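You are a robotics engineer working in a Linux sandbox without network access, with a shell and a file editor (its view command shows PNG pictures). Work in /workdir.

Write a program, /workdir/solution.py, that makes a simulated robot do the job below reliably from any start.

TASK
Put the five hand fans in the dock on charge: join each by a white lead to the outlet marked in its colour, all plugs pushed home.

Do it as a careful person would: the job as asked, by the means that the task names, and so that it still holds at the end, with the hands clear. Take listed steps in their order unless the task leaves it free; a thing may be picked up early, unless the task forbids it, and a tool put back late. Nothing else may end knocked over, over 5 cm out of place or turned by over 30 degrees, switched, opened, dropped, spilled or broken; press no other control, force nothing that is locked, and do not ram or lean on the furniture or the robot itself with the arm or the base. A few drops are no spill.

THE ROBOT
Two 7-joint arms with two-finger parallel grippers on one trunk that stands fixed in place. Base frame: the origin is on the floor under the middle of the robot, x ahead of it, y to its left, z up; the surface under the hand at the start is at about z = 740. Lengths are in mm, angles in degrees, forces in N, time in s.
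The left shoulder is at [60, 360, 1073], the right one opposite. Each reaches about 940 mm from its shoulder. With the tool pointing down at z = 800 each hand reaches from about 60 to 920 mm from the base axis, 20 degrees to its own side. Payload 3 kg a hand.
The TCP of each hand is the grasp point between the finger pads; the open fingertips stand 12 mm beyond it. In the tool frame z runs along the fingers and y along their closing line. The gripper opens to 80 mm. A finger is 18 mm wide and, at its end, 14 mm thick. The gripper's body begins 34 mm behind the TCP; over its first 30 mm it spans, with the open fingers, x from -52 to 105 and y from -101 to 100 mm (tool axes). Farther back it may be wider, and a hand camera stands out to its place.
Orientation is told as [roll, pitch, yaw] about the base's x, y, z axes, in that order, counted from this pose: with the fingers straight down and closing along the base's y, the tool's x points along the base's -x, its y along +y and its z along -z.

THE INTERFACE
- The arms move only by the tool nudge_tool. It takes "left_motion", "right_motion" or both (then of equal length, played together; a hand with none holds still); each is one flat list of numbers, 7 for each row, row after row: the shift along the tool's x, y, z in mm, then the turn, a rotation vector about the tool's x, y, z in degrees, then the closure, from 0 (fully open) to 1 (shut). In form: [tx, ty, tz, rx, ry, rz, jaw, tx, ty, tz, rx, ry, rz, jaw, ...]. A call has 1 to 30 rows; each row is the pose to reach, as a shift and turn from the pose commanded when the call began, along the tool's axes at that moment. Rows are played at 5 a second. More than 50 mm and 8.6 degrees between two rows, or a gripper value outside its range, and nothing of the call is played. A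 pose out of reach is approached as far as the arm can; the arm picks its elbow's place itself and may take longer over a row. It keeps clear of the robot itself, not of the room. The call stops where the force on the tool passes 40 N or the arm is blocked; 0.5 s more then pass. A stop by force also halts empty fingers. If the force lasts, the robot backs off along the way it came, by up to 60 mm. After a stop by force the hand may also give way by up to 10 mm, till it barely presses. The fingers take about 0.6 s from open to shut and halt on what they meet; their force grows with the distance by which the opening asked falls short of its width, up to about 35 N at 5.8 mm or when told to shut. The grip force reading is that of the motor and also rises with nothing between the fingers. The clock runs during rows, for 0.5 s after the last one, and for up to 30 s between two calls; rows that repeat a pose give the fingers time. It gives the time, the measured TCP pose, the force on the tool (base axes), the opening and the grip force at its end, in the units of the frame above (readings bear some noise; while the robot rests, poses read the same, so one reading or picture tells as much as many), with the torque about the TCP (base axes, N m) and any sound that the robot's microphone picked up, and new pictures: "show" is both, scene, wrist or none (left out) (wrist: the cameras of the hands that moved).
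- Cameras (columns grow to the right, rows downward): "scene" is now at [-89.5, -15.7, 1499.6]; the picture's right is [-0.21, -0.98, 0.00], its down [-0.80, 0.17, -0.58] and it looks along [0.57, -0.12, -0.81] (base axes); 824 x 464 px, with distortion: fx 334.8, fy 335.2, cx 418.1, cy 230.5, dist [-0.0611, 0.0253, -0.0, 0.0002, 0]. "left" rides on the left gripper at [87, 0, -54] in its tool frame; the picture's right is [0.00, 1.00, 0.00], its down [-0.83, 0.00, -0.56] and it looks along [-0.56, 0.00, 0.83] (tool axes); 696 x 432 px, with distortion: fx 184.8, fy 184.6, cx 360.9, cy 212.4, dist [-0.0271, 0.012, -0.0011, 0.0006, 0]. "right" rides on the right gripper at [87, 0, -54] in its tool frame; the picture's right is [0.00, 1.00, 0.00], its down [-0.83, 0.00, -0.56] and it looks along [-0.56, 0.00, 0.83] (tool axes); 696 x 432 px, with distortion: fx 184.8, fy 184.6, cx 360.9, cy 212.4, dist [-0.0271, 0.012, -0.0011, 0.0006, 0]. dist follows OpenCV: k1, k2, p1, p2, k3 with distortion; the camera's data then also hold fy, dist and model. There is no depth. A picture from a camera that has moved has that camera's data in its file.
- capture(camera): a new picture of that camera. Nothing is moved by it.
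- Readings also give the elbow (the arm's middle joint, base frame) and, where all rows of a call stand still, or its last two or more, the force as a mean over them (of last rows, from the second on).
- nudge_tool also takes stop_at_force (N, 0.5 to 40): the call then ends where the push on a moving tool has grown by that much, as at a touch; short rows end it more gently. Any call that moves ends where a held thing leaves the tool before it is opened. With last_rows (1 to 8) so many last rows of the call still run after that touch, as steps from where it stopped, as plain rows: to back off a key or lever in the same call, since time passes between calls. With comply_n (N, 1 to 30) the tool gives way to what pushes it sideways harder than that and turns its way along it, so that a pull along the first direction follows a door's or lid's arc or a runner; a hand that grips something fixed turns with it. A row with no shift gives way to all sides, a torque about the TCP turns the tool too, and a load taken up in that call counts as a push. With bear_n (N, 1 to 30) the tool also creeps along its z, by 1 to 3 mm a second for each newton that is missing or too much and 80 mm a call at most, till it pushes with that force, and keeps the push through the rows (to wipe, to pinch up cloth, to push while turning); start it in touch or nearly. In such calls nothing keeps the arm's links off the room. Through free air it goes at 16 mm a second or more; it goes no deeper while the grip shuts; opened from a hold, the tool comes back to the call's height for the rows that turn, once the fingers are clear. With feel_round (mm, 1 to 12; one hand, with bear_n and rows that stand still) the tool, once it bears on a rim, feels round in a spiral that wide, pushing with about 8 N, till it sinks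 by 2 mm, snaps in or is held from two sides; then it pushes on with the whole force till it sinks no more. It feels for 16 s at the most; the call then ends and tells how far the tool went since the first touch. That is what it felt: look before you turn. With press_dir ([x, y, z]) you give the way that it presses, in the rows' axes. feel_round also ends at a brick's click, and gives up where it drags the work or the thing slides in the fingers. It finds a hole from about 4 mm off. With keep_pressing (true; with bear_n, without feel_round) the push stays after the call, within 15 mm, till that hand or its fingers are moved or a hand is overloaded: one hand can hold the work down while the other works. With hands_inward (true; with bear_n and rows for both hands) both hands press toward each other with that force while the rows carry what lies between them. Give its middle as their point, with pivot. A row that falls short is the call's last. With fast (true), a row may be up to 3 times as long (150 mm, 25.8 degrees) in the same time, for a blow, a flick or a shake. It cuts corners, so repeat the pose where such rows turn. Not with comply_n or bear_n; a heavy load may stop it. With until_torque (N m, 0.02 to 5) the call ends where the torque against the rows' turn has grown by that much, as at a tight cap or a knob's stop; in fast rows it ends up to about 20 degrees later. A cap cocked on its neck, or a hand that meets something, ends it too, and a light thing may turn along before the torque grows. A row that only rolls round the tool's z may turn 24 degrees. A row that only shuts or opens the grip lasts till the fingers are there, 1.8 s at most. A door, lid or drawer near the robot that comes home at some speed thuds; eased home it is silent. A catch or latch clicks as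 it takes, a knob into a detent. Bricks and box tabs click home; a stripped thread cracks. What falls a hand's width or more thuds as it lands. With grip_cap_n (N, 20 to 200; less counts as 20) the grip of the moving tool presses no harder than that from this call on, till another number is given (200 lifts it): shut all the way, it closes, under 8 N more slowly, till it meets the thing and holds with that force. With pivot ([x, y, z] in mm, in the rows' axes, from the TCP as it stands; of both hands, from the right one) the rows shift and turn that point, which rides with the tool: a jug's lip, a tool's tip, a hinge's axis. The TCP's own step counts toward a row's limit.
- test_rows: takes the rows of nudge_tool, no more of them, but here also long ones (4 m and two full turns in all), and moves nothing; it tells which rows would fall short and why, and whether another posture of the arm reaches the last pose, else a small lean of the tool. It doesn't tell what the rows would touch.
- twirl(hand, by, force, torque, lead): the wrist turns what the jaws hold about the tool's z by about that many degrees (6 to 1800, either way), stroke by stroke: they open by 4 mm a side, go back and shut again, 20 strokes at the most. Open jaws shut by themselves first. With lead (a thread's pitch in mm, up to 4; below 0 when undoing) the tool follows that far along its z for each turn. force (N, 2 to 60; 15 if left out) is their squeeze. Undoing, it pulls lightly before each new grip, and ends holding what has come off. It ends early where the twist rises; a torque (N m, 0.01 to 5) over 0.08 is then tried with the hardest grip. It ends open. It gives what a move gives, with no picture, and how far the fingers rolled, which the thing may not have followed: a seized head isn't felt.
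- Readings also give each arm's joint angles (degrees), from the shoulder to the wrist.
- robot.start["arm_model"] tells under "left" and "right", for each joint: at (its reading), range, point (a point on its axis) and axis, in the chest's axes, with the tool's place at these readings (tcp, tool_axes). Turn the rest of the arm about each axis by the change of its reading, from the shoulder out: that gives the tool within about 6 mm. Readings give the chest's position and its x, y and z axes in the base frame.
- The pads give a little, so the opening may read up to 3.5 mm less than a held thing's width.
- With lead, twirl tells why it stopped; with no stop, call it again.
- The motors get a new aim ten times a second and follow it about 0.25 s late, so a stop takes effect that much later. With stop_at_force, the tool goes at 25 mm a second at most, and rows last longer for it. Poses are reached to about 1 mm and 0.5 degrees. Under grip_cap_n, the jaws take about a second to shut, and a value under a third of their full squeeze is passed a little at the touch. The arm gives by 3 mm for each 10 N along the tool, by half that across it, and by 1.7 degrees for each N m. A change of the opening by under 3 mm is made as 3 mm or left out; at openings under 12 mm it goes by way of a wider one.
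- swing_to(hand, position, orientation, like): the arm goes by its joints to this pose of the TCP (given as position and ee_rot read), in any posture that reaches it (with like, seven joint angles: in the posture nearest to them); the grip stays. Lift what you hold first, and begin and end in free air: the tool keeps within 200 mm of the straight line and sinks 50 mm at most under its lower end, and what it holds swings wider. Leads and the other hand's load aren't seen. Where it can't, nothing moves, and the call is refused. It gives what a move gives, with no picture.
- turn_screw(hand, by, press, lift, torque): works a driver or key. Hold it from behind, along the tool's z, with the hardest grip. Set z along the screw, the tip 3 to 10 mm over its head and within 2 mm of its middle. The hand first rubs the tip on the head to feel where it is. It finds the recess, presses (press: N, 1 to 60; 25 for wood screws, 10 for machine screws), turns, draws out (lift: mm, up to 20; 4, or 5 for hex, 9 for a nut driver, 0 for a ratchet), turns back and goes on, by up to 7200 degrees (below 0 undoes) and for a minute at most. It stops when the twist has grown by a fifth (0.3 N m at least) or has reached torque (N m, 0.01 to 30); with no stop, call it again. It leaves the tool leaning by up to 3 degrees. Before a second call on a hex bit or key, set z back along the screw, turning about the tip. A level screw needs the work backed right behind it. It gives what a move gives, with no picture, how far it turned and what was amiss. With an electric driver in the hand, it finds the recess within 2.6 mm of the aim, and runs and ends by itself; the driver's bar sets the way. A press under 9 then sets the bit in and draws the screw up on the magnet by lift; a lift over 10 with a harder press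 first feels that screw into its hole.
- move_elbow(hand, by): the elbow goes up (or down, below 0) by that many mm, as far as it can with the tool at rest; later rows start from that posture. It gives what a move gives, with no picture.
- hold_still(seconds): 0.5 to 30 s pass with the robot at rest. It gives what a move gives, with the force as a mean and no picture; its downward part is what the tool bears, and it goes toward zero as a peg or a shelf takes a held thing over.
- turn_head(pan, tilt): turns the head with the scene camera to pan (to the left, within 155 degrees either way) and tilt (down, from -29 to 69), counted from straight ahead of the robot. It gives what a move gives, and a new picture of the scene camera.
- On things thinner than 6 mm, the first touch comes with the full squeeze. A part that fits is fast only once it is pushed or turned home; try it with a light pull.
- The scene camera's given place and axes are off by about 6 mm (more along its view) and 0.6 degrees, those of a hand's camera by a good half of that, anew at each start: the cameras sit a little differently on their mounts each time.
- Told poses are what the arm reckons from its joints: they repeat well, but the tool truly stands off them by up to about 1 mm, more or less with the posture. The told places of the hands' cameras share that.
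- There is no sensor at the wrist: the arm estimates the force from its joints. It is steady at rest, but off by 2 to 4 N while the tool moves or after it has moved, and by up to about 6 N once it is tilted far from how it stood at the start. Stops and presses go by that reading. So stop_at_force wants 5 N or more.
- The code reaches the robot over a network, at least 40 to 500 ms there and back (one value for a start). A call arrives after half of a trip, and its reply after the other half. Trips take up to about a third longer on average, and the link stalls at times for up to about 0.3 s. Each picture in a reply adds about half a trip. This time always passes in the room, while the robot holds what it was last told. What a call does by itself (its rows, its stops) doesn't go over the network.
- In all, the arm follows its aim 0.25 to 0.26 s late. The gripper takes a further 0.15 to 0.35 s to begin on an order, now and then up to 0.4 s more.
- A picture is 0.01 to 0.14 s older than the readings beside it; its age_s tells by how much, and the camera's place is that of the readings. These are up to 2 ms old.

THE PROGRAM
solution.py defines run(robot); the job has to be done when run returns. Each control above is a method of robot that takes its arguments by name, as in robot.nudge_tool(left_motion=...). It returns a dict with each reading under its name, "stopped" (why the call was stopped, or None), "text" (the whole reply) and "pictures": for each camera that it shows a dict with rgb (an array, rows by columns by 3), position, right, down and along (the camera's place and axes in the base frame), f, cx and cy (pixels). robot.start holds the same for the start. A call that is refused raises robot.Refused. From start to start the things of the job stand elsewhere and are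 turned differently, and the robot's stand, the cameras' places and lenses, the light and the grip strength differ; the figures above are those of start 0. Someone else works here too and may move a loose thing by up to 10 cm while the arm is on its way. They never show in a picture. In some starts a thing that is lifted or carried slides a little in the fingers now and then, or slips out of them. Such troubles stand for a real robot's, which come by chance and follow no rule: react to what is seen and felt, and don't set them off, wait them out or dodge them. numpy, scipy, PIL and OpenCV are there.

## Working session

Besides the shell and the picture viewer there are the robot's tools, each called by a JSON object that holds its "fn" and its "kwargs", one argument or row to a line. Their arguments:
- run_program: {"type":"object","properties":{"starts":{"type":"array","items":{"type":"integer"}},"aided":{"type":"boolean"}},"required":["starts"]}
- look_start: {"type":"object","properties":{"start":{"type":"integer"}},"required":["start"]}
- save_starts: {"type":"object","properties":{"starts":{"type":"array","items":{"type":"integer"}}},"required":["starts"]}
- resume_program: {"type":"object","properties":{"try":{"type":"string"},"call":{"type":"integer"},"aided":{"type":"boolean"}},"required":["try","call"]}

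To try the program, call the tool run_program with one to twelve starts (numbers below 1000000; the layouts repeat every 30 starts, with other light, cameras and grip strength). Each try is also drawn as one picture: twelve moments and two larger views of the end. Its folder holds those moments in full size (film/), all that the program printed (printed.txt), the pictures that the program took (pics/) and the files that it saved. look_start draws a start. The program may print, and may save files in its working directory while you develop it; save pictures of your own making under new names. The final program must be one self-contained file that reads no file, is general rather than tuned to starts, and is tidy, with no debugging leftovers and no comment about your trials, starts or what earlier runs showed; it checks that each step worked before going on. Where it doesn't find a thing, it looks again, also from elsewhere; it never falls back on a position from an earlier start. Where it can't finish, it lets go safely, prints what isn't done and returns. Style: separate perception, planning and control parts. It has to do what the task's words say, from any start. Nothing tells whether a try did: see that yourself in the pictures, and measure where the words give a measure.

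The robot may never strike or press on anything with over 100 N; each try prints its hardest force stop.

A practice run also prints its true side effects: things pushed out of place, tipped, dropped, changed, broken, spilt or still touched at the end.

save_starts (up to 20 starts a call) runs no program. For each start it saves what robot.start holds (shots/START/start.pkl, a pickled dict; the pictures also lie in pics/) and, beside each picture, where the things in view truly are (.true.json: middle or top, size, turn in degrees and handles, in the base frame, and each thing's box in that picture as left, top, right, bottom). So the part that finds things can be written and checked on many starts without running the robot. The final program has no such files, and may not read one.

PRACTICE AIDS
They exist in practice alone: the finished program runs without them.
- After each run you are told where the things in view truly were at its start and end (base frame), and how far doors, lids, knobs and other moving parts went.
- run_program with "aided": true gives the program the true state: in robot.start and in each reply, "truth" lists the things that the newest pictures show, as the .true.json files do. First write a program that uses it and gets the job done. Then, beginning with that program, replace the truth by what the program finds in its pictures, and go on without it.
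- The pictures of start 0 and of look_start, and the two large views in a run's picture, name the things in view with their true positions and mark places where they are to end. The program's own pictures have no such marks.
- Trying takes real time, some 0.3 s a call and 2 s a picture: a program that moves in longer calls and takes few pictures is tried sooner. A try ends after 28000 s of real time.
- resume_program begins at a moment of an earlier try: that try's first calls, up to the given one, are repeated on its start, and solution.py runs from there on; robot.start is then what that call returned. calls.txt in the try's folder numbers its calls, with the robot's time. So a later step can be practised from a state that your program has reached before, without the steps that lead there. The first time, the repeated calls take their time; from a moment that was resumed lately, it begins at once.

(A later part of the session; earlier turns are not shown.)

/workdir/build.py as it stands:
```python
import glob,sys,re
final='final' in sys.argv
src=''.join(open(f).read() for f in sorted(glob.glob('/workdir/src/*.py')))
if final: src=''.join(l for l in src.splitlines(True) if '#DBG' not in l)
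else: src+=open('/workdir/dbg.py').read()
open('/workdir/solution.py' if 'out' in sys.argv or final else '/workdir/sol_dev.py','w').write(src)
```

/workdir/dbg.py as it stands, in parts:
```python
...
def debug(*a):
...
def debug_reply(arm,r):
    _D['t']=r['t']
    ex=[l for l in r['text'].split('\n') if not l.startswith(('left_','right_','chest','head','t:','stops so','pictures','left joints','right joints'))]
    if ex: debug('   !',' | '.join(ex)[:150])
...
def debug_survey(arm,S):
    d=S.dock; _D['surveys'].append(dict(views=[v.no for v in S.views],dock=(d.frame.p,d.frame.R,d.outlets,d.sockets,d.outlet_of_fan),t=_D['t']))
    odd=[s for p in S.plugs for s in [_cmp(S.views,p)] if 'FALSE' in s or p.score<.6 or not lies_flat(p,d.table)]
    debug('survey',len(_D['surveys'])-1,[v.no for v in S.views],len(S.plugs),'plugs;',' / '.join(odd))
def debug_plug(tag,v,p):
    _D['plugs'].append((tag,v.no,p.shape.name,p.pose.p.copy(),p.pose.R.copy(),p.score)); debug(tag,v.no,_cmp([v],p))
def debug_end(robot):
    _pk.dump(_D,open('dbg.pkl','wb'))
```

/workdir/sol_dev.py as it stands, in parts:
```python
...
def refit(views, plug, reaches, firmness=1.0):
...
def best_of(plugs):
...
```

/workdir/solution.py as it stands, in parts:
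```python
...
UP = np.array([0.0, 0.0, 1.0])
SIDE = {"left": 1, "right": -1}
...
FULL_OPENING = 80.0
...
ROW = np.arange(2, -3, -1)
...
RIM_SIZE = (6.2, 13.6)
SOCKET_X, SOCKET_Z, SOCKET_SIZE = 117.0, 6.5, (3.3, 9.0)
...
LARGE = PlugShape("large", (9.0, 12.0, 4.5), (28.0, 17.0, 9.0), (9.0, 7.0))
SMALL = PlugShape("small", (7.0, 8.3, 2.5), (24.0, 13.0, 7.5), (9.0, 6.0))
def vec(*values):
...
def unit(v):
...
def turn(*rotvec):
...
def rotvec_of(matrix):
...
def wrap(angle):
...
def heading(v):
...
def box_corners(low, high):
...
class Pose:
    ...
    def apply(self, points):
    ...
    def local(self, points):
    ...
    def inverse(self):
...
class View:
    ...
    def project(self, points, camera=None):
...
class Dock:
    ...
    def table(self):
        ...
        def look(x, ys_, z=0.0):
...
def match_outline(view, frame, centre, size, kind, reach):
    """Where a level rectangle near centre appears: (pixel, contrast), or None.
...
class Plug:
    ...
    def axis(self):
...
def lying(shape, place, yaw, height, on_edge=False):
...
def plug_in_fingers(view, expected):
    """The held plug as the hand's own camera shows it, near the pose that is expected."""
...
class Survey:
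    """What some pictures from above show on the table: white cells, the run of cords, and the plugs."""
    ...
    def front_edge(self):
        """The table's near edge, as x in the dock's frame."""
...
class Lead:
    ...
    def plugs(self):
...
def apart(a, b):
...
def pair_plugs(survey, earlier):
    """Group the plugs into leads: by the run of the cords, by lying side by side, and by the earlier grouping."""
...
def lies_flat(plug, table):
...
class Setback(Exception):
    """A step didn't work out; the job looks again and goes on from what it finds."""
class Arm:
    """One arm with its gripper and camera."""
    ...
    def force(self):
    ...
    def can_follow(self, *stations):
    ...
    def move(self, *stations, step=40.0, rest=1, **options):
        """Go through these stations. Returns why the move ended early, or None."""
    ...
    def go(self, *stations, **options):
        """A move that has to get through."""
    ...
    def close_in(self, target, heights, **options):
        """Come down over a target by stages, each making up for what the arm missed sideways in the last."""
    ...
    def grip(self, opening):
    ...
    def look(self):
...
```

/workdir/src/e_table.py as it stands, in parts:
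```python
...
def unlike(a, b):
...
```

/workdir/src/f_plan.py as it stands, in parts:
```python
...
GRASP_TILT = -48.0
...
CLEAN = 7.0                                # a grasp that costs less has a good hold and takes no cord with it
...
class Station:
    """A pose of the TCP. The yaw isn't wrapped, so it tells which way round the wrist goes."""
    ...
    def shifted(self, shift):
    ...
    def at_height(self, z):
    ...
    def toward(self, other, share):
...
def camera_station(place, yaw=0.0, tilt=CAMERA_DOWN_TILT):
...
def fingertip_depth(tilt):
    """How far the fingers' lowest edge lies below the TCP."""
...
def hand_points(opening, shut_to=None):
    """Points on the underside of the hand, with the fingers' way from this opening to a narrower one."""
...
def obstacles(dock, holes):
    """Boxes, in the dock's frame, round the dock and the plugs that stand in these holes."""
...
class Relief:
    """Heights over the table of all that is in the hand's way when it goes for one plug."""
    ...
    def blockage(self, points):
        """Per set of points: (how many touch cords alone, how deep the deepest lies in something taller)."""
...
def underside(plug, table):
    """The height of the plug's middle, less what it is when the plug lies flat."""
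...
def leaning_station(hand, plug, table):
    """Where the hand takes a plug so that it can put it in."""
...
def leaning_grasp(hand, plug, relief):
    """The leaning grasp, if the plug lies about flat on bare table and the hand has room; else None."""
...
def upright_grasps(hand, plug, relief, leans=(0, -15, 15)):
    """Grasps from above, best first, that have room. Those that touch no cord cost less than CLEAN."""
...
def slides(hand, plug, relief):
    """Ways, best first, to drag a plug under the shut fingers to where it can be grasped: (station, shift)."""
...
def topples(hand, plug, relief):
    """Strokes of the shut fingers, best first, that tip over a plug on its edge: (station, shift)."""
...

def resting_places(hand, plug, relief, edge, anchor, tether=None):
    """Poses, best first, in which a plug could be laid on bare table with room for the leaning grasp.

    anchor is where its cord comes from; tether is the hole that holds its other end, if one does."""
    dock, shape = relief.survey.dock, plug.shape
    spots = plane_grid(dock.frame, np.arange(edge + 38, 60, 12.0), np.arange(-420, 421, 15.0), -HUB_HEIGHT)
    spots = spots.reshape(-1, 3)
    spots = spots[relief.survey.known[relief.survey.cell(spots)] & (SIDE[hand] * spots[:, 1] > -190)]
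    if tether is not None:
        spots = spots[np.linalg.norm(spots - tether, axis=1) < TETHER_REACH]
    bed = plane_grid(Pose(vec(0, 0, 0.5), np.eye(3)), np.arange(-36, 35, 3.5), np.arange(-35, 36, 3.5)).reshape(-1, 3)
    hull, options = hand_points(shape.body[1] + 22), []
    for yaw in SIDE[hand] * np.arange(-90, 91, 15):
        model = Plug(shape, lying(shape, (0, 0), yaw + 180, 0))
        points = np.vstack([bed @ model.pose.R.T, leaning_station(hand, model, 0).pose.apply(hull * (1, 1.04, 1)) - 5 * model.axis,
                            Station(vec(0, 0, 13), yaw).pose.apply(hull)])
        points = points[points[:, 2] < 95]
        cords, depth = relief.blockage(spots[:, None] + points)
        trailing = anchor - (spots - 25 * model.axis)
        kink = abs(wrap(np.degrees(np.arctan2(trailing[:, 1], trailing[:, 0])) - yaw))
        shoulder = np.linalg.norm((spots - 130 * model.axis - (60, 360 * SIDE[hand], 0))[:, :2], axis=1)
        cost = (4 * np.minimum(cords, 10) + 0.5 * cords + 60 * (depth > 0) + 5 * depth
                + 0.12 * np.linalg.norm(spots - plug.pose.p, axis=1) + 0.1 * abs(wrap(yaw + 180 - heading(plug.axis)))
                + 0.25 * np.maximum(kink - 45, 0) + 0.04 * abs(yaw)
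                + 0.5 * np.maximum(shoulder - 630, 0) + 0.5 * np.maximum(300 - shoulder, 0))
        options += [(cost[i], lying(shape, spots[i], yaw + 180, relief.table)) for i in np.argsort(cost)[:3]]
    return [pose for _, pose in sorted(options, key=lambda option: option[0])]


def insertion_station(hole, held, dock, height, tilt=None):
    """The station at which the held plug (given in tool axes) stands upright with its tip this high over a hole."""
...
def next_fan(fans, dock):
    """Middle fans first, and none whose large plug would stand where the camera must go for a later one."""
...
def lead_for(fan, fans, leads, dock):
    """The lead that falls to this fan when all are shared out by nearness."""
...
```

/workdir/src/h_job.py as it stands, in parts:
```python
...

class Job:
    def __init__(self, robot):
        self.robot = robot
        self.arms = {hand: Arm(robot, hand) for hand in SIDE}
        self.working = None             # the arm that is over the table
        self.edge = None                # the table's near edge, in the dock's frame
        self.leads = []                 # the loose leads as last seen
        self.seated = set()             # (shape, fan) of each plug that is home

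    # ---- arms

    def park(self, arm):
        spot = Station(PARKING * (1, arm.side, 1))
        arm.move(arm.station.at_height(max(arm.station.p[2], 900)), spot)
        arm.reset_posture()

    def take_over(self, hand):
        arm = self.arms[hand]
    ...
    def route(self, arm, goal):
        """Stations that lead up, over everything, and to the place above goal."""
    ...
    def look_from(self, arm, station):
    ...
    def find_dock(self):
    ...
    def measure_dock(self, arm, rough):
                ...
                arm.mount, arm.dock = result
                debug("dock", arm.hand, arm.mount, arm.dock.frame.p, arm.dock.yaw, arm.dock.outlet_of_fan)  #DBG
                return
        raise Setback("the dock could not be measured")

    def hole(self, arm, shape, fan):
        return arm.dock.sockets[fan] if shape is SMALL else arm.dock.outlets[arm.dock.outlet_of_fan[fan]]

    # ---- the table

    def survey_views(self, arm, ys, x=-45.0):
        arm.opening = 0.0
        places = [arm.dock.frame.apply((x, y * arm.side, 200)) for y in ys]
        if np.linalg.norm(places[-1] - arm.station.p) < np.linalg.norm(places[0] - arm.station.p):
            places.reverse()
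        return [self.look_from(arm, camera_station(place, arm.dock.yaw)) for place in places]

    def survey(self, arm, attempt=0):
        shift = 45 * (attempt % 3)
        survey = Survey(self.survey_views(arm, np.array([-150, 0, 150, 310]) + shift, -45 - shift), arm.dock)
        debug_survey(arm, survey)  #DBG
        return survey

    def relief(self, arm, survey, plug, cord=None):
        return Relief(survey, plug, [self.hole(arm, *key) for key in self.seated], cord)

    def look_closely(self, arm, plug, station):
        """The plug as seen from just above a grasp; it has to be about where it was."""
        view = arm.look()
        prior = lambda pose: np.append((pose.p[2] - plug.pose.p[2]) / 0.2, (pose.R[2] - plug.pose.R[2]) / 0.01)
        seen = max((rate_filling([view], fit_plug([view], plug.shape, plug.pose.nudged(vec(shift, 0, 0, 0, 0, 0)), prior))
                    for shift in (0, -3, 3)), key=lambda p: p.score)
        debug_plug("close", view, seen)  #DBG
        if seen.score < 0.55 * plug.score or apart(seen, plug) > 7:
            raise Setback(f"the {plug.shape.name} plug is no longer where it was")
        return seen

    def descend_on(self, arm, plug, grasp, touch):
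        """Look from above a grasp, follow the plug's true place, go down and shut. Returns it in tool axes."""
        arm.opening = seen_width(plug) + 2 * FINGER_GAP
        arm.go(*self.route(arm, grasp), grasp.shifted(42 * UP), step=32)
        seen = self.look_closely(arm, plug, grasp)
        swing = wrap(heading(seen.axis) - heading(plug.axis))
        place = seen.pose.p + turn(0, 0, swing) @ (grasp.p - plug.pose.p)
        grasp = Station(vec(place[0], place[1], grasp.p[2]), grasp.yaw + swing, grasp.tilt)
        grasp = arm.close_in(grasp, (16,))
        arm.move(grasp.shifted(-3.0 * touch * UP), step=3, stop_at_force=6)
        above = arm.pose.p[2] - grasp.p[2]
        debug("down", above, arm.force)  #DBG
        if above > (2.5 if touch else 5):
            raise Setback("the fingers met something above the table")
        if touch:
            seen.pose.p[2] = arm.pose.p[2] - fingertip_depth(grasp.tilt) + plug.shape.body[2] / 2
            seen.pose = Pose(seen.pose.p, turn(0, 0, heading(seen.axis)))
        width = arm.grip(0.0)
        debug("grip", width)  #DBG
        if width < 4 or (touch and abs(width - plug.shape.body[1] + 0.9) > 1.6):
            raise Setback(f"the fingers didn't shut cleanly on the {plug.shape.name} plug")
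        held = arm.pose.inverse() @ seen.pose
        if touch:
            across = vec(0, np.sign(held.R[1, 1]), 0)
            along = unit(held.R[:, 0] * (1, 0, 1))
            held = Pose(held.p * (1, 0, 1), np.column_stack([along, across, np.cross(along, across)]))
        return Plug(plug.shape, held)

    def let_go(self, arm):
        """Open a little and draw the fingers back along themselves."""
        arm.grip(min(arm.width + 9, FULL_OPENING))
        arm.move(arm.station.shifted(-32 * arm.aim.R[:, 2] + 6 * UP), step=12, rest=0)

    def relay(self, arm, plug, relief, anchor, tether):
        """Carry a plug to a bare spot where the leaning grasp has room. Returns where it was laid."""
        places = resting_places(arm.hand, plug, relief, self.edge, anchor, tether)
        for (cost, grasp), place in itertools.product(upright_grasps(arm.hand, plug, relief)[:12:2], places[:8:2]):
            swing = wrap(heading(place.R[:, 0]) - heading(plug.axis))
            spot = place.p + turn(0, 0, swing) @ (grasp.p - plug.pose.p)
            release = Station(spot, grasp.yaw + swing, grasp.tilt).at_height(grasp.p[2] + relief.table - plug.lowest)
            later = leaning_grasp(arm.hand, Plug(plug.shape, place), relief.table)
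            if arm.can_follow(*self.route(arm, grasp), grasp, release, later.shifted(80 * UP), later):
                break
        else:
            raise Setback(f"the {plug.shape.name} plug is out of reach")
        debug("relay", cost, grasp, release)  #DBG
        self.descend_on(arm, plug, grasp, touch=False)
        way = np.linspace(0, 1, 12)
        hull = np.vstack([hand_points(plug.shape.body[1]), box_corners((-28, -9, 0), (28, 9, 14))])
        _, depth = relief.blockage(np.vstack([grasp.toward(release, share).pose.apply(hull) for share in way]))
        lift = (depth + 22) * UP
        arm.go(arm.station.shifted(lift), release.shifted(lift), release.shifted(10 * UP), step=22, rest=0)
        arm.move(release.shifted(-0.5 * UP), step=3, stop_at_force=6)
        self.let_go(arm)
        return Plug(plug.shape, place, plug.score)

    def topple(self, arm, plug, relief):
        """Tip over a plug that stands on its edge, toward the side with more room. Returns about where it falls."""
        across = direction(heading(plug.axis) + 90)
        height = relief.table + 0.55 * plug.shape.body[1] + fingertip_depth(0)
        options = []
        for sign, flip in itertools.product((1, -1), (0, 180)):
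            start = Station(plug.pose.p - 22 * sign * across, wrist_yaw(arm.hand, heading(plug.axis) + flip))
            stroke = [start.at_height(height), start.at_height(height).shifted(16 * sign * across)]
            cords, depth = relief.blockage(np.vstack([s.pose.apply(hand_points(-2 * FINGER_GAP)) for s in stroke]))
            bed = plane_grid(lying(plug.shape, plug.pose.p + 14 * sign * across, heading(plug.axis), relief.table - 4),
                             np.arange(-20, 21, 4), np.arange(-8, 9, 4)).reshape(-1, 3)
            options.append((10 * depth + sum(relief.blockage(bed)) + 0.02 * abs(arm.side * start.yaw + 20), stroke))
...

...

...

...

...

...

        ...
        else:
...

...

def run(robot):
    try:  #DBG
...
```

```bash
cd /workdir; python3 - <<'E'
s=open('src/f_plan.py').read()
s=s.replace('''        points = np.vstack([bed @ model.pose.R.T, leaning_station(hand, model, 0).pose.apply(hull * (1, 1.04, 1)) - 5 * model.axis,
                            Station(vec(0, 0, 13), yaw).pose.apply(hull)])''','''        leaning = leaning_station(hand, model, 0).shifted(-5 * model.axis)
        points = np.vstack([bed @ model.pose.R.T, leaning.pose.apply(hull * (1, 1.04, 1)),
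                            Station(vec(0, 0, 13), yaw).pose.apply(hull)])''')
s=s.replace('def resting_places(hand, plug, relief, edge, anchor, tether=None):','def resting_places(hand, plug, lead, relief, edge, hole):')
s=s.replace('''    """Poses, best first, in which a plug could be laid on bare table with room for the leaning grasp.

    anchor is where its cord comes from; tether is the hole that holds its other end, if one does."""
    dock, shape = relief.survey.dock, plug.shape
''','''    """Poses, best first, in which a plug could be laid on bare table with room for the leaning grasp."""
    dock, shape, tether = relief.survey.dock, plug.shape, lead.socket
    anchor = tether if lead.cord is None else lead.cord[len(lead.cord) // 2]
    anchor = plug.tail - 150 * plug.axis if anchor is None else anchor
''')
s=s.replace("+ 0.25 * np.maximum(kink - 45, 0) + 0.04 * abs(yaw)\n","+ 0.25 * np.maximum(kink - 45, 0) + 0.04 * abs(yaw) + 0.4 * np.maximum(abs(spots[:, 1] - hole[1]) - 250, 0)\n")
open('src/f_plan.py','w').write(s)

s=open('src/h_job.py').read()
a=s.index('class Job:'); b=s.index('    # ---- arms')
s=s[:a]+'''SURVEY_PLACES = [(-30, -130), (-120, -20), (-30, 90), (-120, 200), (-30, 310)]
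STEPS_PER_PLUG = 12


class Job:
    def __init__(self, robot):
        self.robot = robot
        self.arms = {hand: Arm(robot, hand) for hand in SIDE}
        self.working = None             # the arm that is over the table
        self.edge = None                # the table's near edge, in the dock's frame
        self.leads = []                 # the unfinished leads as last seen
        self.lead = None                # the one of them that is being worked on
        self.seated = set()             # (shape, fan) of each plug that is home
        self.taken_at = None            # the station at which the plug in the fingers was picked up

'''+s[b:]
a=s.index('    # ---- the table'); b=s.index('def run(robot)')
s=s[:a]+'''    # ---- the table

    def survey_views(self, arm, places):
        arm.opening = 0.0
        places = [arm.dock.frame.apply((x, y * arm.side, 200)) for x, y in places]
        if np.linalg.norm(places[-1] - arm.station.p) < np.linalg.norm(places[0] - arm.station.p):
            places.reverse()
        return [self.look_from(arm, camera_station(place, arm.dock.yaw)) for place in places]

    def survey(self, arm, setbacks):
        """Look over this arm's part of the table, from other places after a setback, and regroup the leads."""
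        places = np.array(SURVEY_PLACES) + [(0, 0), (-25, 40), (25, -40)][setbacks % 3]
        outermost = max([arm.side * arm.dock.frame.local(p.pose.p)[1] for p in self.lead.plugs], default=0)
        if outermost > 340 or setbacks > 1:
            places = np.vstack([places, (-100, 440)])
        boxes = obstacles(arm.dock, [self.hole(arm, *key) for key in self.seated])
        survey = Survey(self.survey_views(arm, places), arm.dock, boxes)
        debug_survey(arm, survey)  #DBG
        self.leads = pair_plugs(survey, self.leads)
        same = [lead for lead in self.leads if lead.socket is self.lead.socket]
        if not same:
            self.leads.append(self.lead)
            raise Setback("no lead is in sight")
        self.lead = min(same, key=lambda lead: unlike(lead, self.lead) + 0.01 * sum(
            np.linalg.norm(lead.plugs[0].pose.p - old.pose.p) for old in self.lead.plugs if lead.plugs))
        debug_leads(self)  #DBG
        return survey

    # ---- handling plugs on the table

    def approach(self, arm, plug, grasp):
        """Look from above a grasp and come down close over it. Returns the plug as seen there and the true grasp."""
        station = grasp.station
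        arm.opening = grasp.opening
        arm.go(*self.route(arm, station), station.shifted(42 * UP), step=32)
        view = arm.look()
        seen = best_of(refit([view], Plug(plug.shape, plug.pose.shifted(shift * plug.axis)), (4, 3, 2, 1.5))
                       for shift in (0, -3, 3))
        debug_plug("close", view, seen)  #DBG
        if seen.score < min(0.55 * plug.score, 0.4) or apart(seen, plug) > 7:
            raise Setback(f"the {plug.shape.name} plug is no longer where it was")
        swing = wrap(heading(seen.axis) - heading(plug.axis))
        place = seen.pose.p + turn(0, 0, swing) @ (station.p - plug.pose.p)
        station = Station(vec(place[0], place[1], station.p[2]), station.yaw + swing, station.tilt)
        return seen, arm.close_in(station, (16,))

    def lower(self, arm, station, beyond=0.0, force=6.0):
        """Go down to a station, or a little beyond, till something is felt. Returns the height above the station."""
        arm.move(station.shifted(-beyond * UP), step=3, stop_at_force=force)
        debug("down", arm.pose.p[2] - station.p[2], arm.force)  #DBG
        return arm.pose.p[2] - station.p[2]

    def take(self, arm, plug, grasp):
        """Get a plug into the leaning grasp, flat against the table. Returns it in tool axes."""
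        seen, station = self.approach(arm, plug, grasp)
        if self.lower(arm, station, 3.0) > 2.0:
            raise Setback("the fingers met something above the table")
        station = station.at_height(arm.pose.p[2])
        raised = underside(plug, arm.dock.table) - arm.dock.table
        if raised > 1.0:
            arm.go(station.shifted((raised + 1.0) * UP), step=3)
            arm.grip(0.0)
            if self.lower(arm, station, 3.0, 15.0) > 2.2:
                arm.grip(grasp.opening)
                self.lower(arm, station, 3.0)
        width = arm.grip(0.0)
        debug("grip", width, raised)  #DBG
        if abs(width - plug.shape.body[1] + 0.9) > 1.6:
            raise Setback(f"the fingers didn't shut cleanly on the {plug.shape.name} plug")
        self.taken_at = arm.station
        flat = lying(plug.shape, seen.pose.p, heading(seen.axis), station.p[2] - fingertip_depth(GRASP_TILT))
        held = arm.pose.inverse() @ flat
        along, across = unit(held.R[:, 0] * (1, 0, 1)), vec(0, np.sign(held.R[1, 1]), 0)
        return Plug(plug.shape, Pose(held.p * (1, 0, 1), np.column_stack([along, across, np.cross(along, across)])))

    def let_go(self, arm):
        """Open a little and draw the fingers back along themselves."""
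        self.taken_at = None
        arm.grip(min(arm.width + 9, FULL_OPENING))
        arm.move(arm.station.shifted(-32 * arm.aim.R[:, 2] + 6 * UP), step=12, rest=0)

    def relay(self, arm, survey, lead, plug, hole, limit):
        """Carry a plug to a bare spot where the leaning grasp has room, if a grasp under this cost reaches it."""
        grasps = [g for g in upright_grasps(arm.hand, plug, Relief(survey, self.leads, plug)) if g.cost < limit]
        if not grasps:
            return False
        relief = Relief(survey, self.leads, plug, with_own_cord=False)
        places = resting_places(arm.hand, plug, lead, relief, self.edge, hole)
        grasps = list({round(g.station.yaw): g for g in grasps[::-1]}.values())
        for place, grasp in itertools.product(places[:16:2], sorted(grasps, key=lambda g: g.cost)):
            start, swing = grasp.station, wrap(heading(place.R[:, 0]) - heading(plug.axis))
            end = Station(place.p + turn(0, 0, swing) @ (start.p - plug.pose.p), start.yaw + swing, start.tilt)
            end = end.at_height(start.p[2] + min(relief.table + 0.5 - plug.lowest, 0))
            later = leaning_station(arm.hand, Plug(plug.shape, place), relief.table)
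            if arm.can_follow(*self.route(arm, start), start, end, later.shifted(80 * UP), later):
                break
        else:
            return False
        debug("relay", plug.shape.name, grasp.cost, start.p, start.yaw, start.tilt, end.p, end.yaw)  #DBG
        if self.lower(arm, self.approach(arm, plug, grasp)[1]) > 4.5:
            raise Setback("the fingers met something above the table")
        if arm.grip(0.0) < 5:
            raise Setback(f"the fingers missed the {plug.shape.name} plug")
        debug("grip", arm.width)  #DBG
        self.taken_at = arm.station
        hull = np.vstack([hand_points(grasp.opening), box_corners((-33, -9, 0), (33, 9, 14))])
        way = np.vstack([start.toward(end, share).pose.apply(hull) for share in np.linspace(0, 1, 16)])
        lift = (relief.blockage(way)[1] + 22) * UP
        arm.go(arm.station.shifted(lift), end.shifted(lift), end.shifted(10 * UP), step=22, rest=0)
        self.lower(arm, end, 0.5)
        self.let_go(arm)
        plug.pose = place
        return True

    def stroke(self, arm, plug, ways, pressing):
        """Move a plug with the shut fingers by the first of these ways that is in reach: from above or sideways."""
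        for start, shift in ways[:8]:
            if arm.can_follow(*self.route(arm, start), start, start.shifted(shift)):
                break
        else:
            return False
        debug("slide" if pressing else "topple", plug.shape.name, start.p, start.yaw, shift)  #DBG
        arm.opening = 0.0
        arm.go(*self.route(arm, start), start.shifted(40 * UP), step=32)
        start = arm.close_in(start, (12,))
        if abs(self.lower(arm, start, 3.0 * pressing)) > 4.5:
            raise Setback(f"the fingers didn't meet the {plug.shape.name} plug as planned")
        options = {"bear_n": 4.0} if pressing else {"stop_at_force": 8.0}
        arm.move(arm.station.shifted(shift), step=3, **options)
        arm.move(arm.station.shifted(30 * UP), step=12, rest=0)
        plug.pose = plug.pose.shifted(shift)
        return True

    def rearrange(self, arm, survey, plug, hole):
        """Move the plug, or one that is in its way, so that it lies better."""
        relief = Relief(survey, self.leads, plug)
        neighbours = sorted(((np.linalg.norm(other.pose.p - plug.pose.p), lead, other) for lead in self.leads
                             for other in lead.plugs if other is not plug), key=lambda entry: entry[0])
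        return (plug.roll > 50 and self.stroke(arm, plug, topples(arm.hand, plug, relief), pressing=False)
                or self.relay(arm, survey, self.lead, plug, hole, CLEAN)
                or self.stroke(arm, plug, slides(arm.hand, plug, relief), pressing=True)
                or any(self.relay(arm, survey, lead, other, hole, CLEAN) for gap, lead, other in neighbours if gap < 55)
                or self.relay(arm, survey, self.lead, plug, hole, np.inf))

    # ---- plugging in

    def check_hold(self, arm, view, held):
        if arm.width < 5:
            raise Setback(f"the {held.shape.name} plug slipped out of the fingers")
        seen = plug_in_fingers(view, Plug(held.shape, arm.pose @ held.pose))
        debug_plug("held", view, seen)  #DBG
        pose = arm.pose.inverse() @ seen.pose
        debug("held change", held.pose.local(pose.p), rotvec_of(held.pose.R.T @ pose.R), arm.width)  #DBG
        return Plug(held.shape, pose) if seen.score > 0.3 else held

    def check_hole(self, arm, view, shape, hole):
        size, kind = (SOCKET_SIZE, "slot") if shape is SMALL else (RIM_SIZE, "rim")
        frame = Pose(hole, arm.dock.frame.R)
        match = match_outline(view, frame, np.zeros(3), size, kind, 3.0)
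        if match:
            shift = least_squares(lambda d: view.project(frame.apply((*d, 0))) - match[0], np.zeros(2)).x
            debug("hole", shift, match[1])  #DBG
            return frame.apply((0.5 * shift[0], shift[1], 0))
        debug("hole not seen")  #DBG
        return hole

    def push(self, arm, target, mouth, force):
        """Push straight down from target with this force at most. Returns how deep the tip then is."""
        arm.move(target.at_height(mouth.p[2] - 17), step=1.5, stop_at_force=max(force - max(arm.force[2], 0), 6))
        debug("push", arm.pose.p - mouth.p, arm.force, arm.sounds, arm.width)  #DBG
        return mouth.p[2] - arm.pose.p[2]

    def plug_in(self, arm, held, hole):
        shape, dock = held.shape, arm.dock
        forward = dock.frame.R[:, 0]
        over = insertion_station(hole, held, dock, 80)
        arm.go(arm.station.shifted(25 * UP + 6 * unit(hole - arm.station.p)), step=10, rest=0)
        arm.go(arm.station.shifted(75 * UP + 20 * unit(hole - arm.station.p)), over, step=28, rest=2)
        view = arm.look()
        held, hole = self.check_hold(arm, view, held), self.check_hole(arm, view, shape, hole)
        mouth = insertion_station(hole, held, dock, 0, 90 + GRASP_TILT - (2.5 if shape is SMALL else 0))
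        for miss in (0, -1.5, 1.5, -3, 3):
            target = arm.close_in(mouth.shifted(miss * forward), (22, 9, 3) if miss == 0 else (6, 3))
            arm.sounds.clear()
            debug("aim", miss, arm.pose.p - mouth.p)  #DBG
            depth = self.push(arm, target, mouth, 20)
            for lean in (0, 2, -4):
                if depth < 3 or ("snap" in arm.sounds and depth > shape.tip[0] - 2):
                    break
                depth = self.push(arm, arm.station.shifted(lean * forward), mouth, 25)
            if "snap" in arm.sounds:
                self.let_go(arm)
                debug_after(self, arm)  #DBG
                return
            arm.go(arm.station.at_height(mouth.p[2] + 5), step=3, rest=0)
        debug_after(self, arm)  #DBG
        raise Setback(f"the {shape.name} plug didn't go into its hole")

    # ---- one fan

    def recover(self, arm):
        """Lay back what the fingers hold, and get clear."""
        if self.taken_at and arm.width > 5:
            arm.move(*self.route(arm, self.taken_at), self.taken_at.shifted(14 * UP), step=25)
            self.lower(arm, self.taken_at, 1.0)
        self.let_go(arm)

    def advance(self, arm, fan, shape, setbacks):
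        """Look at the table and do the next thing that brings this fan's plug nearer to its hole."""
        survey, hole = self.survey(arm, setbacks), self.hole(arm, shape, fan)
        plug = self.lead.plug(shape)
        if not plug:
            raise Setback(f"the {shape.name} plug isn't in sight")
        grasp = leaning_grasp(arm.hand, plug, Relief(survey, self.leads, plug))
        over = Station(hole + (-10, 0, 25), arm.dock.yaw, 90 + GRASP_TILT)
        if grasp and arm.can_follow(*self.route(arm, grasp.station), grasp.station, grasp.station.shifted(100 * UP),
                                    over.shifted(70 * UP), over):
            self.plug_in(arm, self.take(arm, plug, grasp), hole)
            self.seated.add((shape, fan))
        elif not self.rearrange(arm, survey, plug, hole):
            raise Setback(f"the {shape.name} plug can't be got at")

    def hand_for(self, fan, shape, setbacks):
        plug = self.lead.plug(shape)
        offset = self.working.dock.frame.local(plug.pose.p)[1] if plug else 0.0
        side = offset if abs(offset) > 190 else ROW[fan] or self.working.side
        return "left" if (side > 0) != (setbacks % 4 == 3) else "right"

    def seat(self, fan, shape):
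        setbacks = 0
        for _ in range(STEPS_PER_PLUG):
            arm = self.take_over(self.hand_for(fan, shape, setbacks))
            try:
                self.advance(arm, fan, shape, setbacks)
            except Setback as setback:
                print(f"Trying again: {setback}.")
                debug("SETBACK", setback)  #DBG
                self.recover(arm)
                setbacks += 1
            if (shape, fan) in self.seated:
                return True
        return False

    def connect(self, fan, fans):
        dock = self.working.dock
        self.lead = lead_for(fan, fans, self.leads, dock)
        if not ROW[fan]:
            self.take_over("right" if self.lead.plugs[0].axis[1] > 0 else "left")
        if self.seat(fan, SMALL):
            self.lead.small, self.lead.cord, self.lead.socket = None, None, dock.sockets[fan]
            self.seat(fan, LARGE)
        self.leads.remove(self.lead)

    def run(self):
        for arm in self.arms.values():
            self.park(arm)
        rough, views = self.find_dock(), []
        for hand in SIDE:
            arm = self.take_over(hand)
            self.measure_dock(arm, rough)
            views += self.survey_views(arm, SURVEY_PLACES[1:])
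        survey = Survey(views, arm.dock)
        debug_survey(arm, survey)  #DBG
        self.edge = survey.front_edge()
        self.leads = pair_plugs(survey, [])
        fans = list(range(len(ROW)))
        while fans and self.leads:
            fan = next_fan(fans, arm.dock)
            debug("FAN", fan, self.edge)  #DBG
            self.connect(fan, fans)
            fans.remove(fan)
        debug_final(self)  #DBG
        self.park(self.working)
        print("seated", len(self.seated))  #DBG


'''+s[b:]
open('src/h_job.py','w').write(s)

s=open('dbg.py').read()
s=s.replace("'left joints','right joints'))]","'left joints','right joints')) and 'joints allow' not in l and 'changed by as much as was asked' not in l]")
s=s.replace("not lies_flat(p,d.table)","p.roll>10 or abs(p.pitch)>3")
s=s.replace("def debug_end","""def debug_leads(J):
    f=lambda p:'-' if p is None else '%d,%d'%tuple(J.working.dock.frame.local(p.pose.p)[:2])
    debug('  leads',*[f"{'*' if l is J.lead else ''}[{f(l.small)} {f(l.large)} d{l.doubt:.0f}{'' if l.cord is None else 'c'}]" for l in J.leads])
def debug_after(J,arm):
    v=arm.look(); debug('after',v.no)
def debug_final(J):
    arm=J.working; arm.opening=0
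    for y in (-170,-55,55,170):
        v=J.look_from(arm,camera_station(arm.dock.frame.apply((-90,y,130)),arm.dock.yaw,10))
    debug('final',v.no)
def debug_end""")
open('dbg.py','w').write(s)
E
python3 build.py out; python3 -c "import solution"; python3 -m pyflakes solution.py 2>/dev/null | head
```

```text
(no output)
```

{"fn": "run_program", "kwargs": {
  "starts": [1,7],
  "aided": true
}}

```text
start 1: the program ran to its end; ended at 1748 s after 1055 calls; force stops 0; side effects: none; picture: runs/021_start1/film.png
truly, at the start (base frame, mm): white lead middle [512.0, 276.0, 742.0]; large plug middle [489.0, 167.0, 744.0], turned 178.0 degrees; small plug middle [527.0, 166.0, 744.0], turned 178.0 degrees; white lead middle [392.0, 355.0, 742.0]; large plug middle [431.0, 252.0, 744.0], turned -149.0 degrees; small plug middle [464.0, 271.0, 744.0], turned -149.0 degrees; white lead middle [457.0, 0.0, 742.0]; large plug middle [414.0, 100.0, 744.0], turned 19.0 degrees; small plug middle [450.0, 113.0, 744.0], turned 19.0 degrees; white lead middle [508.0, -308.0, 742.0]; large plug middle [488.0, -199.0, 744.0], turned 0.0 degrees; small plug middle [526.0, -198.0, 744.0], turned 0.0 degrees; white lead middle [434.0, -386.0, 742.0]; large plug middle [406.0, -278.0, 744.0], turned 5.0 degrees; small plug middle [444.0, -275.0, 744.0], turned 5.0 degrees; yellow hand fan middle [647.0, 210.0, 769.0], turned -90.0 degrees
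truly, at the end (base frame, mm): white lead middle [491.0, 261.0, 743.0]; large plug middle [458.0, 167.0, 744.0], turned 166.0 degrees; small plug middle [402.0, 191.0, 744.0], turned 125.0 degrees; white lead middle [567.0, 154.0, 803.0]; large plug middle [520.0, 35.0, 788.0], turned 90.0 degrees; small plug middle [637.0, 209.0, 794.0], turned 91.0 degrees; white lead middle [583.0, -72.0, 809.0]; large plug middle [520.0, -10.0, 788.0], turned 90.0 degrees; small plug middle [637.0, -10.0, 794.0], turned 90.0 degrees; white lead middle [591.0, -172.0, 812.0]; large plug middle [520.0, -100.0, 788.0], turned 90.0 degrees; small plug middle [636.0, -120.0, 794.0], turned 87.0 degrees; white lead middle [564.0, -174.0, 810.0]; large plug middle [520.0, -55.0, 788.0], turned 90.0 degrees; small plug middle [638.0, -230.0, 794.0], turned 90.0 degrees; orange hand fan middle [647.0, -230.0, 769.0], turned -90.0 degrees
Trying again: the small plug can't be got at.
Trying again: the small plug didn't go into its hole.
Trying again: the small plug didn't go into its hole.
Trying again: the fingers didn't shut cleanly on the small plug.
seated 8

start 7: the program crashed; ended at 1949 s after 1264 calls; force stops 12, the hardest at 57 N; side effects: none; picture: runs/021_start7/film.png
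truly, at the start (base frame, mm): white lead middle [513.0, 222.0, 742.0]; large plug middle [475.0, 120.0, 744.0], turned 163.0 degrees; small plug middle [512.0, 109.0, 744.0], turned 163.0 degrees; white lead middle [418.0, 218.0, 742.0]; large plug middle [399.0, 109.0, 744.0], turned 180.0 degrees; small plug middle [437.0, 109.0, 744.0], turned 180.0 degrees; white lead middle [421.0, -83.0, 742.0]; large plug middle [422.0, 28.0, 744.0], turned -10.0 degrees; small plug middle [459.0, 22.0, 744.0], turned -11.0 degrees; white lead middle [520.0, -389.0, 742.0]; large plug middle [480.0, -285.0, 744.0], turned 11.0 degrees; small plug middle [518.0, -277.0, 744.0], turned 11.0 degrees; white lead middle [420.0, -358.0, 742.0]; large plug middle [390.0, -251.0, 744.0], turned 6.0 degrees; small plug middle [428.0, -247.0, 744.0], turned 6.0 degrees; yellow hand fan middle [647.0, 160.0, 769.0], turned -90.0 degrees
truly, at the end (base frame, mm): white lead middle [587.0, 102.0, 815.0]; large plug middle [520.0, 30.0, 788.0], turned 89.0 degrees; small plug middle [638.0, 50.0, 794.0], turned 92.0 degrees; white lead middle [344.0, 98.0, 738.0]; large plug middle [447.0, 56.0, 744.0], turned -86.0 degrees; small plug middle [416.0, 109.0, 746.0], turned 178.0 degrees; white lead middle [387.0, -159.0, 751.0]; large plug middle [421.0, -34.0, 744.0], turned -25.0 degrees; small plug middle [420.0, -151.0, 747.0], turned -171.0 degrees; white lead middle [614.0, -281.0, 785.0]; large plug middle [484.0, -382.0, 744.0], turned 140.0 degrees; small plug middle [637.0, -170.0, 794.0], turned 88.0 degrees; white lead middle [420.0, -358.0, 742.0]; large plug middle [390.0, -251.0, 744.0], turned 6.0 degrees; small plug middle [428.0, -247.0, 744.0], turned 6.0 degrees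; blue hand fan middle [647.0, 50.0, 769.0], turned -90.0 degrees
Trying again: the small plug didn't go into its hole.
Trying again: the small plug didn't go into its hole.
Trying again: the small plug didn't go into its hole.
Trying again: the fingers didn't shut cleanly on the small plug.
Trying again: the fingers didn't shut cleanly on the small plug.
Trying again: the small plug can't be got at.
Trying again: the small plug can't be got at.
Trying again: the small plug can't be got at.
Traceback (most recent call last):
  File "solution.py", line 1531, in run
    Job(robot).run()  #DBG
    ~~~~~~~~~~~~~~^^
  File "solution.py", line 1522, in run
    self.connect(fan, fans)
    ~~~~~~~~~~~~^^^^^^^^^^^
  File "solution.py", line 1501, in connect
    if self.seat(fan, SMALL):
       ~~~~~~~~~^^^^^^^^^^^^
  File "solution.py", line 1486, in seat
    self.advance(arm, fan, shape, setbacks)
    ~~~~~~~~~~~~^^^^^^^^^^^^^^^^^^^^^^^^^^^
  File "solution.py", line 1462, in advance
    survey, hole = self.survey(arm, setbacks), self.hole(arm, shape, fan)
                   ~~~~~~~~~~~^^^^^^^^^^^^^^^
  File "solution.py", line 1269, in survey
    survey = Survey(self.survey_views(arm, places), arm.dock, boxes)
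                    ~~~~~~~~~~~~~~~~~^^^^^^^^^^^^^
  File "solution.py", line 1260, in survey_views
    return [self.look_from(arm, camera_station(place, arm.dock.yaw)) for place in places]
            ~~~~~~~~~~~~~~^^^^^^^^^^^^^^^^^^^^^^^^^^^^^^^^^^^^^^^^^^
  File "solution.py", line 1220, in look_from
    arm.move(*self.route(arm, station), station)
    ~~~~~~~~^^^^^^^^^^^^^^^^^^^^^^^^^^^^^^^^^^^^
  File "solution.py", line 1127, in move
    self._note(self.robot.nudge_tool(**self._rows(part), **options))
               ~~~~~~~~~~~~~~~~~~~~~^^^^^^^^^^^^^^^^^^^^^^^^^^^^^^^
Refused: row 1 steps farther than a row can; nothing moved
```

```bash
cd /workdir
grep -v "survey\|close\|held \|down" runs/021_start1/log.txt | cut -c1-150 | head -120
```

```text
[25] dock left [-1.4 -0.7  0.5  0.   0.1 -0.4] [520.1 -11.3 774.8] 0.11 [np.int64(1), np.int64(0), np.int64(2), np.int64(4), np.int64(3)]
[55] dock right [ 1.5  0.9  1.   0.3  0.2 -0.2] [520.3  -9.7 775. ] -0.14 [np.int64(1), np.int64(0), np.int64(2), np.int64(4), np.int64(3)]
[67] FAN 2 -168.0
[86]   leads [-75,-264 -113,-267 d13c] *[-70,122 -105,109 d27c] [6,174 -31,176 d9c] [-55,279 -88,260 d8c] [6,-187 -31,-187 d15c]
[86] relay small 0.89 [450.5 113.2 754.2] 109.04 0 [402.8 185.6 754.2] 135.0
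[102] grip 12.2
[126]   leads [-55,280 -87,261 d11c] *[-120,193 -121,141 d34c] [-76,-263 -114,-267 d16c] [5,-187 -32,-187 d13c] [7,174 -30,176 d15c]
[141] grip 12.2 0.0
[147] hole [-0.3  0.5] 88.58
[151] aim 0 [-0.1  0.1  2.6]
[155]    ! heard: snap
[155] push [-0.5 -0.1 -7.2] [-1.7  0.8  0.6] ['snap'] 12.2
[157] after 31
[169]   leads [-55,280 -87,260 d8c] [-76,-263 -114,-267 d15c] [5,-187 -31,-187 d11c] [7,174 -30,176 d14c] *[- -83,118 d46]
[169] relay large 0.24 [436.1 106.9 754.7] -43.6 0 [389.8 123.4 754.7] -45.0
[184] grip 16.1
[201]   leads [-55,280 -87,261 d9c] [-76,-263 -114,-267 d15c] [5,-187 -32,-187 d11c] [7,174 -30,176 d14c] *[- -125,131 d31]
[201] relay large 0.21 [394.7 119.7 754. ] -40.71 0 [389.8 123.4 754. ] -45.0
[216] grip 16.1
[234]   leads [-54,280 -87,261 d9c] [5,-187 -31,-187 d11c] [-76,-263 -114,-267 d16c] [7,174 -30,176 d17c] *[- -126,132 d31]
[249] grip 16.4 0.0
[255] hole [-0.8  1.2] 36.5
[259] aim 0 [-0.3  0.4  3. ]
[263]    ! heard: snap
[263] push [ 0.5  0.5 -9.8] [-3.4  6.2 17.3] ['snap'] 16.4
[266] after 51
[266] FAN 1 -168.0
[278]   leads [-54,280 -87,261 d10c] [-76,-263 -114,-266 d15c] [5,-187 -32,-187 d16c] *[6,173 -30,175 d19c]
[278] slide small [530.7 162.5 760.7] 0 [-24. -24.   0.]
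[305]   leads [-54,280 -87,261 d10c] [-77,-263 -114,-266 d16c] *[-6,160 -30,176 d21c] [5,-187 -32,-187 d16c]
[305] SETBACK the small plug can't be got at
[324]   leads [-76,-263 -114,-266 d14c] [-55,279 -87,261 d10c] [5,-187 -32,-187 d16c] *[-6,161 -30,176 d21c]
[324] slide small [513.5 149.7 760.7] 0 [-7.1 -7.1  0. ]
[352]   leads [-55,280 -87,261 d8c] [-76,-262 -114,-266 d15c] [5,-186 -32,-186 d13c] *[-11,158 -30,176 d19c]
[352] slide small [512.7 147.1 760.7] -30 [-7.1 -7.1  0. ]
[381]   leads [-76,-263 -114,-266 d14c] [-54,280 -87,261 d8c] [5,-187 -32,-187 d14c] *[-15,156 -30,176 d27c]
[381] relay large 5.93 [489.5 175.1 755.9] -93.43 -15 [454.8 162.2 755.9] -120.0
[399] grip 16.1
[419]   leads [-54,280 -87,261 d9c] [-76,-263 -114,-266 d16c] *[-14,156 -68,162 d17c] [5,-186 -32,-187 d16c]
[419] relay small 0.86 [505.  144.9 754. ] -105.85 0 [497.7 213.6 754. ] -90.0
[437] grip 12.0
[456]   leads [-76,-263 -114,-266 d16c] *[-19,205 -61,177 d34c] [5,-186 -32,-187 d17c] [-55,279 -87,261 d16c]
[456] relay small 0.87 [500.5 194.3 754. ] -106.99 0 [401.7 198.4 754. ] -105.0
[474] grip 12.0
[493]   leads [-76,-263 -114,-266 d16c] [5,-187 -32,-187 d12c] *[-117,206 -60,177 d91] [-54,280 -87,261 d18c]
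[493] relay small 0.76 [402.4 195.4 754. ] 56.32 0 [401.7 183.4 754. ] 45.0
[511] grip 12.2
[528]   leads *[-114,195 -60,178 d22c] [-76,-263 -114,-266 d15c] [-54,280 -87,261 d12c] [6,-186 -32,-187 d15c]
[528] relay small 0.66 [405.2 184.3 754. ] 46.17 0 [401.7 183.4 754. ] 45.0
[546] grip 12.0
[563]   leads *[-114,195 -60,177 d25c] [-76,-262 -114,-266 d15c] [5,-186 -32,-186 d16c] [-54,279 -87,261 d13c]
[563] relay small 0.67 [405.2 184.3 754. ] 46.51 0 [401.7 183.4 754. ] 45.0
[580] grip 12.0
[597]   leads *[-114,196 -60,177 d23c] [-76,-262 -114,-266 d15c] [5,-186 -32,-186 d13c] [-54,280 -87,261 d15c]
[597] relay small 0.66 [405.4 184.8 754. ] 46.39 0 [401.7 183.4 754. ] 45.0
[615] grip 12.0
[632]    ! left hand out of reach, approached as far as the arm can: row 3 (row 3: joint 1 at its end (1 is at the shoulder); short by 16.0 mm and 0.0
[632]   leads *[-113,197 -59,178 d23c] [-74,-264 -112,-267 d20c] [-54,281 -87,262 d10c] [8,-187 -30,-187 d17c]
[632] relay small 0.66 [405.8 185.5 754. ] 46.01 0 [401.7 183.4 754. ] 30.0
[648] grip 12.0
[654] FAN 3 -168.0
[670]   leads [-75,-264 -113,-267 d14c] *[6,-187 -31,-187 d14c] [-117,196 -61,176 d72c] [-55,279 -88,260 d10c]
[670] slide small [ 526.3 -197.1  760.9] 0 [-9.6 23.1  0. ]
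[698]   leads [-75,-264 -113,-268 d14c] [-117,195 -61,176 d84] *[3,-177 -31,-187 d23c] [-55,279 -88,259 d11c]
[698] slide small [ 523.2 -187.2  761. ] 0 [-9.6 23.1  0. ]
[726]   leads [-75,-264 -113,-268 d13c] *[-2,-167 -31,-187 d22c] [-117,196 -61,177 d85] [-55,279 -88,260 d11c]
[726] relay small 4.73 [ 516.7 -167.3  756.1] 92.95 15 [ 497.7 -254.7  756.1] 90.0
[743] grip 12.2
[762]   leads [-75,-264 -113,-267 d14c] [-117,195 -62,176 d85] [-55,279 -88,259 d10c] *[-18,-249 -29,-225 d50c]
[762] relay small 2.34 [ 503.7 -268.7  757.6] 103.94 0 [ 500.2 -304.3  752.9] 105.0
[779] grip 12.2
[798]   leads [-75,-264 -113,-267 d13c] *[-7,-265 -27,-230 d30c] [-117,195 -62,176 d85] [-55,279 -88,260 d11c]
[814] grip 12.2 0.0
[821] hole [-0.8 -0.3] 71.3
[825] aim 0 [0.2 0.  3.5]
[828]    ! heard: snap
[828] push [ 0.1  0.1 -7.8] [ 0.3 -1.   1.1] ['snap'] 12.2
[831] after 149
[842]   leads [-76,-264 -113,-268 d14c] [-118,195 -62,176 d86] [-56,278 -88,259 d10c] *[- -24,-220 d48]
[842] relay large 0.42 [ 495.7 -229.7  754.2] -22.36 0 [ 425.8 -204.5  754.2] 15.0
[858] grip 16.1
[875]   leads [-75,-264 -113,-267 d14c] [-118,195 -62,176 d87] [-56,278 -88,259 d12c] *[- -92,-194 d30]
[875] relay large 0.1 [ 427.1 -204.   754.2] 9.98 0 [ 425.8 -204.5  754.2] 15.0
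[891] grip 15.9
[908]   leads [-75,-264 -113,-268 d12c] [-117,195 -62,176 d85] [-56,278 -88,259 d10c] *[- -91,-195 d31]
[908] relay large 0.11 [ 427.9 -204.6  754.2] 8.92 0 [ 425.8 -204.5  754.2] 15.0
[923] grip 15.9
[940]   leads [-75,-264 -113,-268 d15c] [-118,195 -62,176 d85] [-56,278 -88,259 d8c] *[- -92,-195 d31]
[940] relay large 0.11 [ 427.8 -204.9  754.2] 9.41 0 [ 425.8 -204.5  754.2] 15.0
[955] grip 16.1
[972]   leads [-75,-264 -113,-267 d13c] [-117,195 -62,176 d85] [-56,278 -88,259 d9c] *[- -92,-194 d30]
[972] relay large 0.1 [ 427.1 -204.4  754.2] 10.13 0 [ 425.8 -204.5  754.2] 15.0
[988] grip 16.1
[1004]   leads [-75,-264 -113,-268 d13c] [-117,195 -62,176 d85] [-56,278 -88,259 d10c] *[- -91,-194 d31]
[1004] relay large 0.11 [ 427.9 -203.8  754.2] 8.8 0 [ 425.8 -204.5  754.2] 15.0
[1020] grip 16.1
[1037]   leads [-75,-264 -113,-268 d11c] [-117,195 -62,176 d85] [-56,278 -88,259 d9c] *[- -91,-194 d31]
[1037] relay large 0.11 [ 427.9 -203.9  754.2] 8.92 0 [ 425.8 -204.5  754.2] 15.0
[1052] grip 16.1
[1069]   leads [-75,-264 -113,-267 d14c] [-117,195 -62,176 d85] [-56,278 -88,259 d10c] *[- -92,-194 d30]
[1084] grip 16.4 0.0
[1091] hole [ 0.2 -0.1] 28.81
[1095] aim 0 [0.  0.7 2.3]
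[1098]    ! heard: snap
[1098] push [ 0.5  0.2 -8.7] [-1.4 -1.1  3.7] ['snap'] 16.4
[1101] after 199
[1101] FAN 0 -168.0
[1120]   leads [-116,196 -61,177 d17c] [-76,-263 -114,-267 d16c] *[-54,280 -87,261 d12c]
[1120] relay small 3.4 [459.5 277.7 755.9] -59.69 15 [425.5 313.5 755.9] -90.0
[1135] grip 12.0
[1154]   leads [-116,196 -61,177 d12c] *[-81,298 -87,261 d12c] [-76,-264 -114,-267 d15c]
[1170] grip 12.2 0.0
[1177] hole [2.1 0.5] 93.32
[1181] aim 0 [0.1 0.6 3.1]
[1185]    ! heard: snap
[1185] push [-0.6  0.4 -5.7] [-0.4  3.1  1.2] ['snap'] 12.2
[1188] after 213
[1200]   leads [-116,197 -61,177 d16c] [-76,-263 -114,-267 d16c] *[- -70,251 d40]
[1200] relay large 3.75 [454.1 241.8 755.9] 20.03 15 [418.4 259.7 755.9] 15.0
[1215] grip 16.1
```

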